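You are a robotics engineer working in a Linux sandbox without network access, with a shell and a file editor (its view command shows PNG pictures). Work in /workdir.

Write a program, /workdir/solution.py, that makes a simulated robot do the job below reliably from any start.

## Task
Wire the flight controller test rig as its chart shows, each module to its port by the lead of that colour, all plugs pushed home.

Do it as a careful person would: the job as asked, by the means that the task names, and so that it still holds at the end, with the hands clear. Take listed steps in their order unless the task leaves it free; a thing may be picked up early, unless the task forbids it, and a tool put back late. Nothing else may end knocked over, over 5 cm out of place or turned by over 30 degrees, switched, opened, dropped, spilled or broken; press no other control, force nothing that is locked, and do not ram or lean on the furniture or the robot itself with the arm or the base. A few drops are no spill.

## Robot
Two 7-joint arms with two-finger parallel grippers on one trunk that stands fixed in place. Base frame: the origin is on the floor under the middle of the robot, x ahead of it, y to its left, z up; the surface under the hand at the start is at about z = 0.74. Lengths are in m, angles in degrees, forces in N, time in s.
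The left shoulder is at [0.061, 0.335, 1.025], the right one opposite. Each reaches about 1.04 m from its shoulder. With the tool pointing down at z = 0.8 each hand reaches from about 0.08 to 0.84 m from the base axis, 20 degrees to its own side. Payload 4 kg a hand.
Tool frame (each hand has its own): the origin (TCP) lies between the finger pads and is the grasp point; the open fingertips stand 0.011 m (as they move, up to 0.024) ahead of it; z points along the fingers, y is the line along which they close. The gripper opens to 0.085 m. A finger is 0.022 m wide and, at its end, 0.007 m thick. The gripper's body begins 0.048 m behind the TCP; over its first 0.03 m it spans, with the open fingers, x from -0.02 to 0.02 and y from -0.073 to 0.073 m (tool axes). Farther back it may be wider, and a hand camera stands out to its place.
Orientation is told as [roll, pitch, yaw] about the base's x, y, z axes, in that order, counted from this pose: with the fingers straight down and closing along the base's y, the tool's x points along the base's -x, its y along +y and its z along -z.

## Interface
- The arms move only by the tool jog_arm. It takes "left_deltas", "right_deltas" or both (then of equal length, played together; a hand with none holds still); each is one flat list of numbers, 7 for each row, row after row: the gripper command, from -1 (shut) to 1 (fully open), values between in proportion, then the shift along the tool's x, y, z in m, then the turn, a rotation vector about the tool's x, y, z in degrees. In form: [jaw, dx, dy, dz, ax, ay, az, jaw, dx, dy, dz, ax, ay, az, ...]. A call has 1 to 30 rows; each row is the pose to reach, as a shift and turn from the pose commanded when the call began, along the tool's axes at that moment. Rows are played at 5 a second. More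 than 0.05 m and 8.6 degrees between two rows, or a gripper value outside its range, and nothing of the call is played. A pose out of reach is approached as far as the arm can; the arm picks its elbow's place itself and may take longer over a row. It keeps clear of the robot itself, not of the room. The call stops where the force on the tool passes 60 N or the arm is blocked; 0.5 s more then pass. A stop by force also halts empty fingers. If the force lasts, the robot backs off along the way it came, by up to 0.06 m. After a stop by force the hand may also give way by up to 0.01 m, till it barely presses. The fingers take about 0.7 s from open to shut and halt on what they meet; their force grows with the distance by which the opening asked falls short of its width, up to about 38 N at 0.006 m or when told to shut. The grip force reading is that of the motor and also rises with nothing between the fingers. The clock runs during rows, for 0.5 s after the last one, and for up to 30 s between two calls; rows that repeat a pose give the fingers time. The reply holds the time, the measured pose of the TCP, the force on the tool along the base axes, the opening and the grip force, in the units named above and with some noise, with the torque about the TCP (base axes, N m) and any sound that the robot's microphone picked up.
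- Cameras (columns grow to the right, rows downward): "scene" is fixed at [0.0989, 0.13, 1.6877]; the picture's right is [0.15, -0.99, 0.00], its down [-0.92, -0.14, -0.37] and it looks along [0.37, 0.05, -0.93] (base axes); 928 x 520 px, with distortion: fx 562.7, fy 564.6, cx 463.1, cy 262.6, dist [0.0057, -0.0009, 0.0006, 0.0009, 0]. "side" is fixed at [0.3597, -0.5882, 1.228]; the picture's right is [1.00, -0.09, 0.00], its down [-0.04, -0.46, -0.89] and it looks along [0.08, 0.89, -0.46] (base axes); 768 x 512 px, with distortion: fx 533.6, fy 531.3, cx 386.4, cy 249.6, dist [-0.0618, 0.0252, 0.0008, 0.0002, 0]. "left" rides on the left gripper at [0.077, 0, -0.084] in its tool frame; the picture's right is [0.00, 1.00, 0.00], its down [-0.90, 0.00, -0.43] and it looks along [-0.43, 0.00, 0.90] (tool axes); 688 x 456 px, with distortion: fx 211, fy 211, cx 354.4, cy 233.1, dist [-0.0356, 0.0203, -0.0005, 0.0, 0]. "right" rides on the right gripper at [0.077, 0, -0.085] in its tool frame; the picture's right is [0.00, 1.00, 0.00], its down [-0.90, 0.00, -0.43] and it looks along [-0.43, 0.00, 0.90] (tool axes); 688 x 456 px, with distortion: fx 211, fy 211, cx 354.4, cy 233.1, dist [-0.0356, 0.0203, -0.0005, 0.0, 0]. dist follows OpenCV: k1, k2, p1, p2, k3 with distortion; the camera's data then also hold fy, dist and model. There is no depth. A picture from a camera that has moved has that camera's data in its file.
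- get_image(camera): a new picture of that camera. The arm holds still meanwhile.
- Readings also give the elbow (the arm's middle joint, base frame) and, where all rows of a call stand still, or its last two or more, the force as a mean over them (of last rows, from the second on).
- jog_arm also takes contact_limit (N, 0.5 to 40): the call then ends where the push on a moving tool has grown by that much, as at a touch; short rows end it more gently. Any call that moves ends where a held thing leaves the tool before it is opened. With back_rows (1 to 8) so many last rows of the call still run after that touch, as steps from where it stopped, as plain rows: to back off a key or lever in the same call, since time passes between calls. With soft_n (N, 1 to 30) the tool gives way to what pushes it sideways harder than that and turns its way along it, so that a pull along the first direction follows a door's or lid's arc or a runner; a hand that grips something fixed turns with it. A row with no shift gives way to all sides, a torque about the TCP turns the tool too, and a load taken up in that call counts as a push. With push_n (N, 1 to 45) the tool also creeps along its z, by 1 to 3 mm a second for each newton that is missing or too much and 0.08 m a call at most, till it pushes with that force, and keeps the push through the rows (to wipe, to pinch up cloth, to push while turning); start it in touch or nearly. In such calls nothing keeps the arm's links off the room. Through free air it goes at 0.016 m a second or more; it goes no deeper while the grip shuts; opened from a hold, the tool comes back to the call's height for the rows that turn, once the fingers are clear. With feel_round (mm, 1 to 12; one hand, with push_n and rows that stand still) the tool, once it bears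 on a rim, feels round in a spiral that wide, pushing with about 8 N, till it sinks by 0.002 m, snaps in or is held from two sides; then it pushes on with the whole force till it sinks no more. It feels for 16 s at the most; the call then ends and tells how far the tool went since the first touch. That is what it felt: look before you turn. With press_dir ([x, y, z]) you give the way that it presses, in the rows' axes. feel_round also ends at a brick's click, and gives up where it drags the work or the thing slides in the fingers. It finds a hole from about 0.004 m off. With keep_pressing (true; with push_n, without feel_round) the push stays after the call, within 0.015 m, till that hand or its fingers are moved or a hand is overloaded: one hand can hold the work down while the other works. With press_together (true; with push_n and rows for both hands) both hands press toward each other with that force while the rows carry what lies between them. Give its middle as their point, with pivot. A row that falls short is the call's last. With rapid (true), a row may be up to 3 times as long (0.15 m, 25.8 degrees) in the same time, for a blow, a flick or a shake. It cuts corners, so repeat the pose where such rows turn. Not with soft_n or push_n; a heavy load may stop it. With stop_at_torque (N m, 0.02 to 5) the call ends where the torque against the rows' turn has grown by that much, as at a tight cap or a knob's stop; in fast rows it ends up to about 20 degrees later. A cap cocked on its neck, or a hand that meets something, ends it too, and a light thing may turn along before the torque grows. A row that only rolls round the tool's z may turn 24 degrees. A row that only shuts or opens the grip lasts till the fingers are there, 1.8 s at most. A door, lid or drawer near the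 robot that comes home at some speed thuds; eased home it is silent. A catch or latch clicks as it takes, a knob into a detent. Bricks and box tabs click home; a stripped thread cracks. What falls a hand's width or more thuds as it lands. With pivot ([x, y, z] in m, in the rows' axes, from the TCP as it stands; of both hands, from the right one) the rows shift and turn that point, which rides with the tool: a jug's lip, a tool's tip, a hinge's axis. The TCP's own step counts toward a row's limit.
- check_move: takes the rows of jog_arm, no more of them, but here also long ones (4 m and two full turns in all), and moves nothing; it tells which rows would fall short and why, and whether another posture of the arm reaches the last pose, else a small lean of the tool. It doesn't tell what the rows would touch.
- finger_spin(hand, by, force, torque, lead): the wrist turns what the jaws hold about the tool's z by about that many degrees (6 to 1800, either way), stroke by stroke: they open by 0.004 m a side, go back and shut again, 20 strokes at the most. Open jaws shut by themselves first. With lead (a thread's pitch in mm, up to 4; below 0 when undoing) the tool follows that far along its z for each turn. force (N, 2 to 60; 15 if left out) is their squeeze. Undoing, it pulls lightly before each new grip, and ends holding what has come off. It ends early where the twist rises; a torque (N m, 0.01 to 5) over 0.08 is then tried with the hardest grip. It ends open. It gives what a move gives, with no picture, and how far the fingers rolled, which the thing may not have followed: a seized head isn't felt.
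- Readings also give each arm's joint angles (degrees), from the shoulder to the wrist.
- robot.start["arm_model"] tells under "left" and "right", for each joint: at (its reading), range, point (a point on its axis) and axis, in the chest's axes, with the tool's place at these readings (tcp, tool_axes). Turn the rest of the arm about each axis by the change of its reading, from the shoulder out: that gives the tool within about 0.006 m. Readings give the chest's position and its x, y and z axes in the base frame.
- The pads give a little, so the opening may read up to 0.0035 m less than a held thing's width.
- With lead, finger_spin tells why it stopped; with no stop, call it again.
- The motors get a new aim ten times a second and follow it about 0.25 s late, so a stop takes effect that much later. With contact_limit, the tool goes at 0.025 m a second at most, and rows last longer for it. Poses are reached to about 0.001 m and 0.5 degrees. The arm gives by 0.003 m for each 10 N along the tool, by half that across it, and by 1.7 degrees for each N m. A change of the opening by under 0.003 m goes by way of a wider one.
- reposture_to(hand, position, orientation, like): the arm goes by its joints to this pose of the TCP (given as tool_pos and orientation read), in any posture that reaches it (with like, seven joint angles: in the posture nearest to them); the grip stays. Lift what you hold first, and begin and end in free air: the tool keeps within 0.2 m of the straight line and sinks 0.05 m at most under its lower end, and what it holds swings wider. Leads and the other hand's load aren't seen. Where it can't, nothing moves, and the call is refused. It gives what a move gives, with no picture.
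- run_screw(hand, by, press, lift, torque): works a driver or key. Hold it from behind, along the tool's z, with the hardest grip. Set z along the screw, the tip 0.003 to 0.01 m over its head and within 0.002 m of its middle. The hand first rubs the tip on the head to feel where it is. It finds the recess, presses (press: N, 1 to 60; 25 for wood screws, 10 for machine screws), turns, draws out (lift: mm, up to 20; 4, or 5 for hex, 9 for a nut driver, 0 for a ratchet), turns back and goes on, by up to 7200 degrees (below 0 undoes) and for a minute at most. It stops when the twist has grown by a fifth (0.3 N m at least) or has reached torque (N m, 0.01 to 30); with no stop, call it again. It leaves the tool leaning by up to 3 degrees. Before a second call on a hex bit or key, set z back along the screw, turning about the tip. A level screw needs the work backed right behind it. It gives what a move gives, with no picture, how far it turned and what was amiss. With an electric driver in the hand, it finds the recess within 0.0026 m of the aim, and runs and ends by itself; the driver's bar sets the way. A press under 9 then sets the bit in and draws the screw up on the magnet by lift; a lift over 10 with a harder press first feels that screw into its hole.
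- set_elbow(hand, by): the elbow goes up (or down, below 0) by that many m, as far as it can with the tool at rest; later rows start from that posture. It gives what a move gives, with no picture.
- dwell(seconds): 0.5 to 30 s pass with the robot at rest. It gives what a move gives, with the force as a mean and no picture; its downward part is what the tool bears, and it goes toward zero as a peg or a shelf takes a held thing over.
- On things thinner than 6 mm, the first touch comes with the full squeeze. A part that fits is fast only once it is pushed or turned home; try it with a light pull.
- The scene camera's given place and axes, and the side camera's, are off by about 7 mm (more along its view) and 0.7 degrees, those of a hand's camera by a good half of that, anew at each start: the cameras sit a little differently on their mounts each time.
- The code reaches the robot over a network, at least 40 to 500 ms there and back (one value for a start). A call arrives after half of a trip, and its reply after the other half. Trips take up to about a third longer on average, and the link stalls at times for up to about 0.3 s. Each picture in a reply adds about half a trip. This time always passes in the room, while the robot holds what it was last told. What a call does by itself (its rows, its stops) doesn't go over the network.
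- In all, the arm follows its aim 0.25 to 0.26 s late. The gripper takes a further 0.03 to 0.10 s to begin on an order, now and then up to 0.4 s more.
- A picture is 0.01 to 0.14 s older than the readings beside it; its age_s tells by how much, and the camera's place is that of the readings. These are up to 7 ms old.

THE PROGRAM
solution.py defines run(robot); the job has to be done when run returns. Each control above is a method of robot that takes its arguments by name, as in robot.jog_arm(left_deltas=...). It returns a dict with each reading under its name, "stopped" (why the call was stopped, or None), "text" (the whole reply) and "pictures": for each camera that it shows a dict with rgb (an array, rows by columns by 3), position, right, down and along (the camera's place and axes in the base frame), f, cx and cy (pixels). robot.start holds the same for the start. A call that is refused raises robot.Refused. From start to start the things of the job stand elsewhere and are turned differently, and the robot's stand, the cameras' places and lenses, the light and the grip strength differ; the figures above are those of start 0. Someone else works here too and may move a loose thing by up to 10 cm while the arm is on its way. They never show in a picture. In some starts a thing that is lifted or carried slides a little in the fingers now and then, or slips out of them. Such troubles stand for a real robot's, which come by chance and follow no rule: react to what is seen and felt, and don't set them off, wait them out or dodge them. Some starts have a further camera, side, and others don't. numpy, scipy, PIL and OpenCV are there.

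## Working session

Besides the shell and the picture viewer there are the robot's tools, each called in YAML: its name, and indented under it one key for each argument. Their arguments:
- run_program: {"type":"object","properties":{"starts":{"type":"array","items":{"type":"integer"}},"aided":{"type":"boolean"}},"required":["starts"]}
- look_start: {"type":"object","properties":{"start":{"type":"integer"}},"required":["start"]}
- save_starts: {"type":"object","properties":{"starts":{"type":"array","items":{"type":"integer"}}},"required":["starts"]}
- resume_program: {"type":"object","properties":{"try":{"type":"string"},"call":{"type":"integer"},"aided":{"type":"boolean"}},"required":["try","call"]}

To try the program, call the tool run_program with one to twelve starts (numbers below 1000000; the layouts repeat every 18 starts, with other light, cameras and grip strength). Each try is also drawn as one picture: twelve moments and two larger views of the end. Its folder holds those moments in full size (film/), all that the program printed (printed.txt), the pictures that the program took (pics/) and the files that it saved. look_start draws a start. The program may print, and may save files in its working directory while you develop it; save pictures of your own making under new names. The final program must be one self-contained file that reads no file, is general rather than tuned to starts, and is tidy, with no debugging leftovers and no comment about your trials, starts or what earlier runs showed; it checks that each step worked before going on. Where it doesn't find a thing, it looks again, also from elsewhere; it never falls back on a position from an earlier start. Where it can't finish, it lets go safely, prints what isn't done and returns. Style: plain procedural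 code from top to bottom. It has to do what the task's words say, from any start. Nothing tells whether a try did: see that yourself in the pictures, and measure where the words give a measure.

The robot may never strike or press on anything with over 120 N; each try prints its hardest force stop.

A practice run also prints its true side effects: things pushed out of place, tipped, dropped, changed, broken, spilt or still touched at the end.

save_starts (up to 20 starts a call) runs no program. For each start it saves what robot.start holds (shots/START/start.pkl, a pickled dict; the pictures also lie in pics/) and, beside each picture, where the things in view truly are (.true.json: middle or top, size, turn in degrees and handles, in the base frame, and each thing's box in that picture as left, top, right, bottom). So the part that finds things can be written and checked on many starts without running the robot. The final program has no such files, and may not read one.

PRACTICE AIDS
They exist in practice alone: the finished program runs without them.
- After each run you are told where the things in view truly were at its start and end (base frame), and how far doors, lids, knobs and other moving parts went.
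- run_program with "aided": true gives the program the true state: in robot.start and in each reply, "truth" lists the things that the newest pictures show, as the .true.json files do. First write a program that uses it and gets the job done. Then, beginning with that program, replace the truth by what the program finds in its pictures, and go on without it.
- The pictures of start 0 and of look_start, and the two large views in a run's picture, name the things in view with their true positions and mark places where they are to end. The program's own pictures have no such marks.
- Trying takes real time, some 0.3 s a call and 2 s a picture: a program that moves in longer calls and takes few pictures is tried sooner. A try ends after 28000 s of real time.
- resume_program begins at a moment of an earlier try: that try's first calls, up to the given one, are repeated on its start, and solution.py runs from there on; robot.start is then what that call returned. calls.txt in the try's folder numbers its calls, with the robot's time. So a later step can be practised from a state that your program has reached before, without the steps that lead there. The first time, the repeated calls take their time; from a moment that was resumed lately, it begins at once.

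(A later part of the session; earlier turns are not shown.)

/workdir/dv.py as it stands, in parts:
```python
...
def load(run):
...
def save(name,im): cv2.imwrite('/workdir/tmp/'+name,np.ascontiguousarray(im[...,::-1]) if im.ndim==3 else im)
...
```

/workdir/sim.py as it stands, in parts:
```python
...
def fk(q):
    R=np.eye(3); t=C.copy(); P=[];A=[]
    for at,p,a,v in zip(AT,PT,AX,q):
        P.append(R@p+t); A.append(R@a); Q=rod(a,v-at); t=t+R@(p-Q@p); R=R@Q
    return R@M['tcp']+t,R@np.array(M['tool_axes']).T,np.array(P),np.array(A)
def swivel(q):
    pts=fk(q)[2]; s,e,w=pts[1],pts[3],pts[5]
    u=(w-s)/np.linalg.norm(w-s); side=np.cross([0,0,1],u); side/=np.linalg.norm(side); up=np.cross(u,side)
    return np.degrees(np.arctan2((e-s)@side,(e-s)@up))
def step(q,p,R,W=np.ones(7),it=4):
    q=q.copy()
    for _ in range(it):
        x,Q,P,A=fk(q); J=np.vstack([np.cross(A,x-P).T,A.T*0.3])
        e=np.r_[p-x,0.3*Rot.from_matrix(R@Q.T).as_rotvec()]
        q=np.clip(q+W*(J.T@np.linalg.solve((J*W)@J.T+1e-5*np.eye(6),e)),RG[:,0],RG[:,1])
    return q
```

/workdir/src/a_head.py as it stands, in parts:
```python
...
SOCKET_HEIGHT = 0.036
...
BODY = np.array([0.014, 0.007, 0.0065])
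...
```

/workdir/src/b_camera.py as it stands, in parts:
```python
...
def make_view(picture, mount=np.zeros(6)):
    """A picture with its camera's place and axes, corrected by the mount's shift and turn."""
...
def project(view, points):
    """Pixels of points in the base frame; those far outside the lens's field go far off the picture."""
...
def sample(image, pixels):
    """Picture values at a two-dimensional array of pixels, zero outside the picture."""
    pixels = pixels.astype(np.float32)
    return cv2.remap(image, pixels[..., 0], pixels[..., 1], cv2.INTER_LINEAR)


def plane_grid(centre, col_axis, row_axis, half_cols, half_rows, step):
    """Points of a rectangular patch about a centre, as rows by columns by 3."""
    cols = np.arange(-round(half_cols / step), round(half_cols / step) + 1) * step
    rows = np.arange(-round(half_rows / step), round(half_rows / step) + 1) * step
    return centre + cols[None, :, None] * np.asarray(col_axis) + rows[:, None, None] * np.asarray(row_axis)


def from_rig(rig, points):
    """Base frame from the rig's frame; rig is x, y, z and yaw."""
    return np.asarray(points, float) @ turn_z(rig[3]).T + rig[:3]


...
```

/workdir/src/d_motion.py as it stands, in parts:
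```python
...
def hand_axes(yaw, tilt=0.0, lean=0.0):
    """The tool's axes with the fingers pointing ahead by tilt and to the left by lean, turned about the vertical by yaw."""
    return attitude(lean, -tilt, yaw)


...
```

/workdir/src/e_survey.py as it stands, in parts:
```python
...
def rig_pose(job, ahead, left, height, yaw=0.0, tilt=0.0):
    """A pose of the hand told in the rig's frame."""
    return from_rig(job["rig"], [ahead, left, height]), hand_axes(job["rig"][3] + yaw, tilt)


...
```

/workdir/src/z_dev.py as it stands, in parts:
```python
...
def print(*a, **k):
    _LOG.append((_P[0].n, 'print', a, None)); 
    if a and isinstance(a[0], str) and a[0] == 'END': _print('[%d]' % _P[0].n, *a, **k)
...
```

```bash
cd /workdir && cat > t20.py <<'E'
from dv import *
import sim,kin
np.set_printoptions(precision=0,suppress=True,linewidth=200)
def path(q,goals):
    p,R=sim.fk(q)[:2]; out=[]
    for g,G in goals:
        t=Rotation.from_matrix(R.T@G).as_rotvec(); n=int(max(1,np.linalg.norm(g-p)/0.02,np.linalg.norm(t)/0.08))
        for k in np.arange(1,n+1)/n:
            q=sim.step(q,p+(g-p)*k,R@Rotation.from_rotvec(t*k).as_matrix()); out.append(q)
        p,R=g,G
    return np.array(out)
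if __name__=='__main__':
  for x,y in ((0.4975,0.255),(0.4975,0.155),(0.5475,0.255),(0.6475,0.155),(0.6475,0.255)):
    job={'rig':np.array([x,y,0.74,0])}
    p,R=rig_pose(job,-0.135,0,0.245)
    print(x,y,[kin.ik(sim.M,p,R,[80,28,90,103,151,-79,10],s)[0] for s in (-30,-45,-60)])
    for sw in (-38,-50):
      for looks in ([(-0.10, 0.0, 0.09, 0, 20),(-0.065, 0.16, 0.07, 25, 5), (-0.06, 0.08, 0.07, -30, 15), (-0.06, -0.06, 0.07, 35, 25),(-0.06, -0.19, 0.07, 0, 15), (-0.065, -0.17, 0.07, -30, 5)],
                    [(-0.08, -0.05, 0.09, 0, 10),(-0.06, -0.19, 0.07, 0, 15), (-0.065, -0.17, 0.07, -30, 5),(-0.06, -0.08, 0.07, 35, 15),(-0.06, 0.08, 0.07, -30, 12),(-0.065, 0.16, 0.07, 25, 5)]):
        q=np.radians(kin.ik(sim.M,[0.4,0.2,1.02],hand_axes(0),[80,28,90,103,151,-79,10],sw)[0])
        Q=path(q,[rig_pose(job,*l) for l in looks]+[(p,R)]); D=np.degrees(Q)
        print('   ',sw,'j1max',D[:,0].max().round(),'j6max',D[:,5].max().round(),'j4max',D[:,3].max().round(),'swmax',max(sim.swivel(q) for q in Q).round(),'end',D[-1])
E
python3 t20.py
```

```text
0.4975 0.255 [array([ 86.,  21.,  94., 115., 157., -68.,  17.]), array([ 84.,  32., 102., 115., 148., -75.,  30.]), array([ 79.,  42., 110., 115., 141., -84.,  42.])]
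    -38 j1max 85.0 j6max 62.0 j4max 143.0 swmax 23.0 end [-26.   8. -45. 113.   6.  62. 159.]
    -38 j1max 85.0 j6max -32.0 j4max 132.0 swmax -28.0 end [ 85.  28. 100. 115. 151. -72.  26.]
    -50 j1max 86.0 j6max -16.0 j4max 143.0 swmax -24.0 end [ 86.  17.  89. 115. 161. -66.  12.]
    -50 j1max 86.0 j6max -46.0 j4max 132.0 swmax -42.0 end [ 81.  38. 107. 115. 143. -80.  38.]
0.4975 0.155 [array([ 90.,  23.,  82., 109., 156., -69.,  -0.]), array([ 92.,  33.,  94., 109., 146., -76.,  12.]), array([ 90.,  43., 104., 109., 138., -85.,  23.])]
    -38 j1max 93.0 j6max -20.0 j4max 135.0 swmax -23.0 end [ 91.  25.  85. 109. 154. -70.   3.]
    -38 j1max 92.0 j6max -35.0 j4max 129.0 swmax -30.0 end [ 92.  31.  92. 109. 147. -75.  10.]
    -50 j1max 94.0 j6max -34.0 j4max 135.0 swmax -38.0 end [ 92.  31.  92. 109. 148. -74.  10.]
    -50 j1max 92.0 j6max -50.0 j4max 129.0 swmax -45.0 end [ 91.  41. 102. 109. 140. -83.  21.]
0.5475 0.255 [array([ 69.,  23.,  78., 108., 155., -69.,  18.]), array([ 72.,  33.,  92., 108., 145., -76.,  30.]), array([ 71.,  44., 102., 108., 137., -85.,  40.])]
    -38 j1max 82.0 j6max -18.0 j4max 135.0 swmax -22.0 end [ 69.  23.  77. 108. 156. -69.  17.]
    -38 j1max 80.0 j6max -37.0 j4max 123.0 swmax -30.0 end [ 71.  30.  87. 108. 149. -73.  25.]
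    -50 j1max 82.0 j6max -28.0 j4max 135.0 swmax -34.0 end [ 71.  27.  84. 108. 152. -71.  22.]
    -50 j1max 80.0 j6max -48.0 j4max 123.0 swmax -42.0 end [ 72.  38.  97. 108. 141. -80.  35.]
0.6475 0.155 [array([ 53.,  33.,  53.,  84., 153., -76.,   2.]), array([ 60.,  40.,  71.,  85., 142., -82.,  12.]), array([ 63.,  49.,  85.,  85., 132., -90.,  20.])]
    -38 j1max 80.0 j6max -37.0 j4max 111.0 swmax -32.0 end [ 60.  41.  71.  85. 142. -82.  12.]
    -38 j1max 79.0 j6max -48.0 j4max 103.0 swmax -36.0 end [ 60.  41.  73.  85. 141. -83.  13.]
    -50 j1max 80.0 j6max -46.0 j4max 112.0 swmax -43.0 end [ 62.  45.  79.  85. 136. -86.  16.]
    -50 j1max 80.0 j6max -57.0 j4max 103.0 swmax -48.0 end [ 62.  47.  82.  85. 134. -88.  18.]
0.6475 0.255 [array([ 45.,  31.,  57.,  90., 153., -74.,  16.]), array([ 52.,  39.,  75.,  90., 142., -81.,  26.]), array([ 55.,  47.,  89.,  90., 133., -89.,  34.])]
    -38 j1max 80.0 j6max -33.0 j4max 117.0 swmax -30.0 end [ 51.  36.  70.  90. 146. -78.  23.]
    -38 j1max 78.0 j6max -47.0 j4max 104.0 swmax -34.0 end [ 52.  38.  74.  90. 143. -80.  25.]
    -50 j1max 80.0 j6max -41.0 j4max 117.0 swmax -40.0 end [ 53.  40.  77.  90. 141. -82.  27.]
    -50 j1max 79.0 j6max -55.0 j4max 105.0 swmax -45.0 end [ 54.  44.  83.  90. 137. -85.  31.]
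```

```bash
cd /workdir && cat > t21.py <<'E'
from dv import *
rows=[]
for r in sys.argv[1:]:
    L,pics,rig,mount=load(r); row=[]
    for p,u in zip(pics[-4:],(0.21,0.07,-0.07,-0.21)):
        v=make_view(p,mount)
        g=plane_grid(from_rig(rig,[-0.025,u,SOCKET_HEIGHT+BODY[2]]),[0,-1,0],[-1,0,0],0.095,0.04,0.0005)
        row.append(sample(v['rgb'],project(v,g)))
    rows.append(np.hstack(row))
save('m.png',np.vstack(rows))
E
python3 t21.py 012_start0 012_start3 012_start10 012_start14 012_start5
```

```text
(no output)
```

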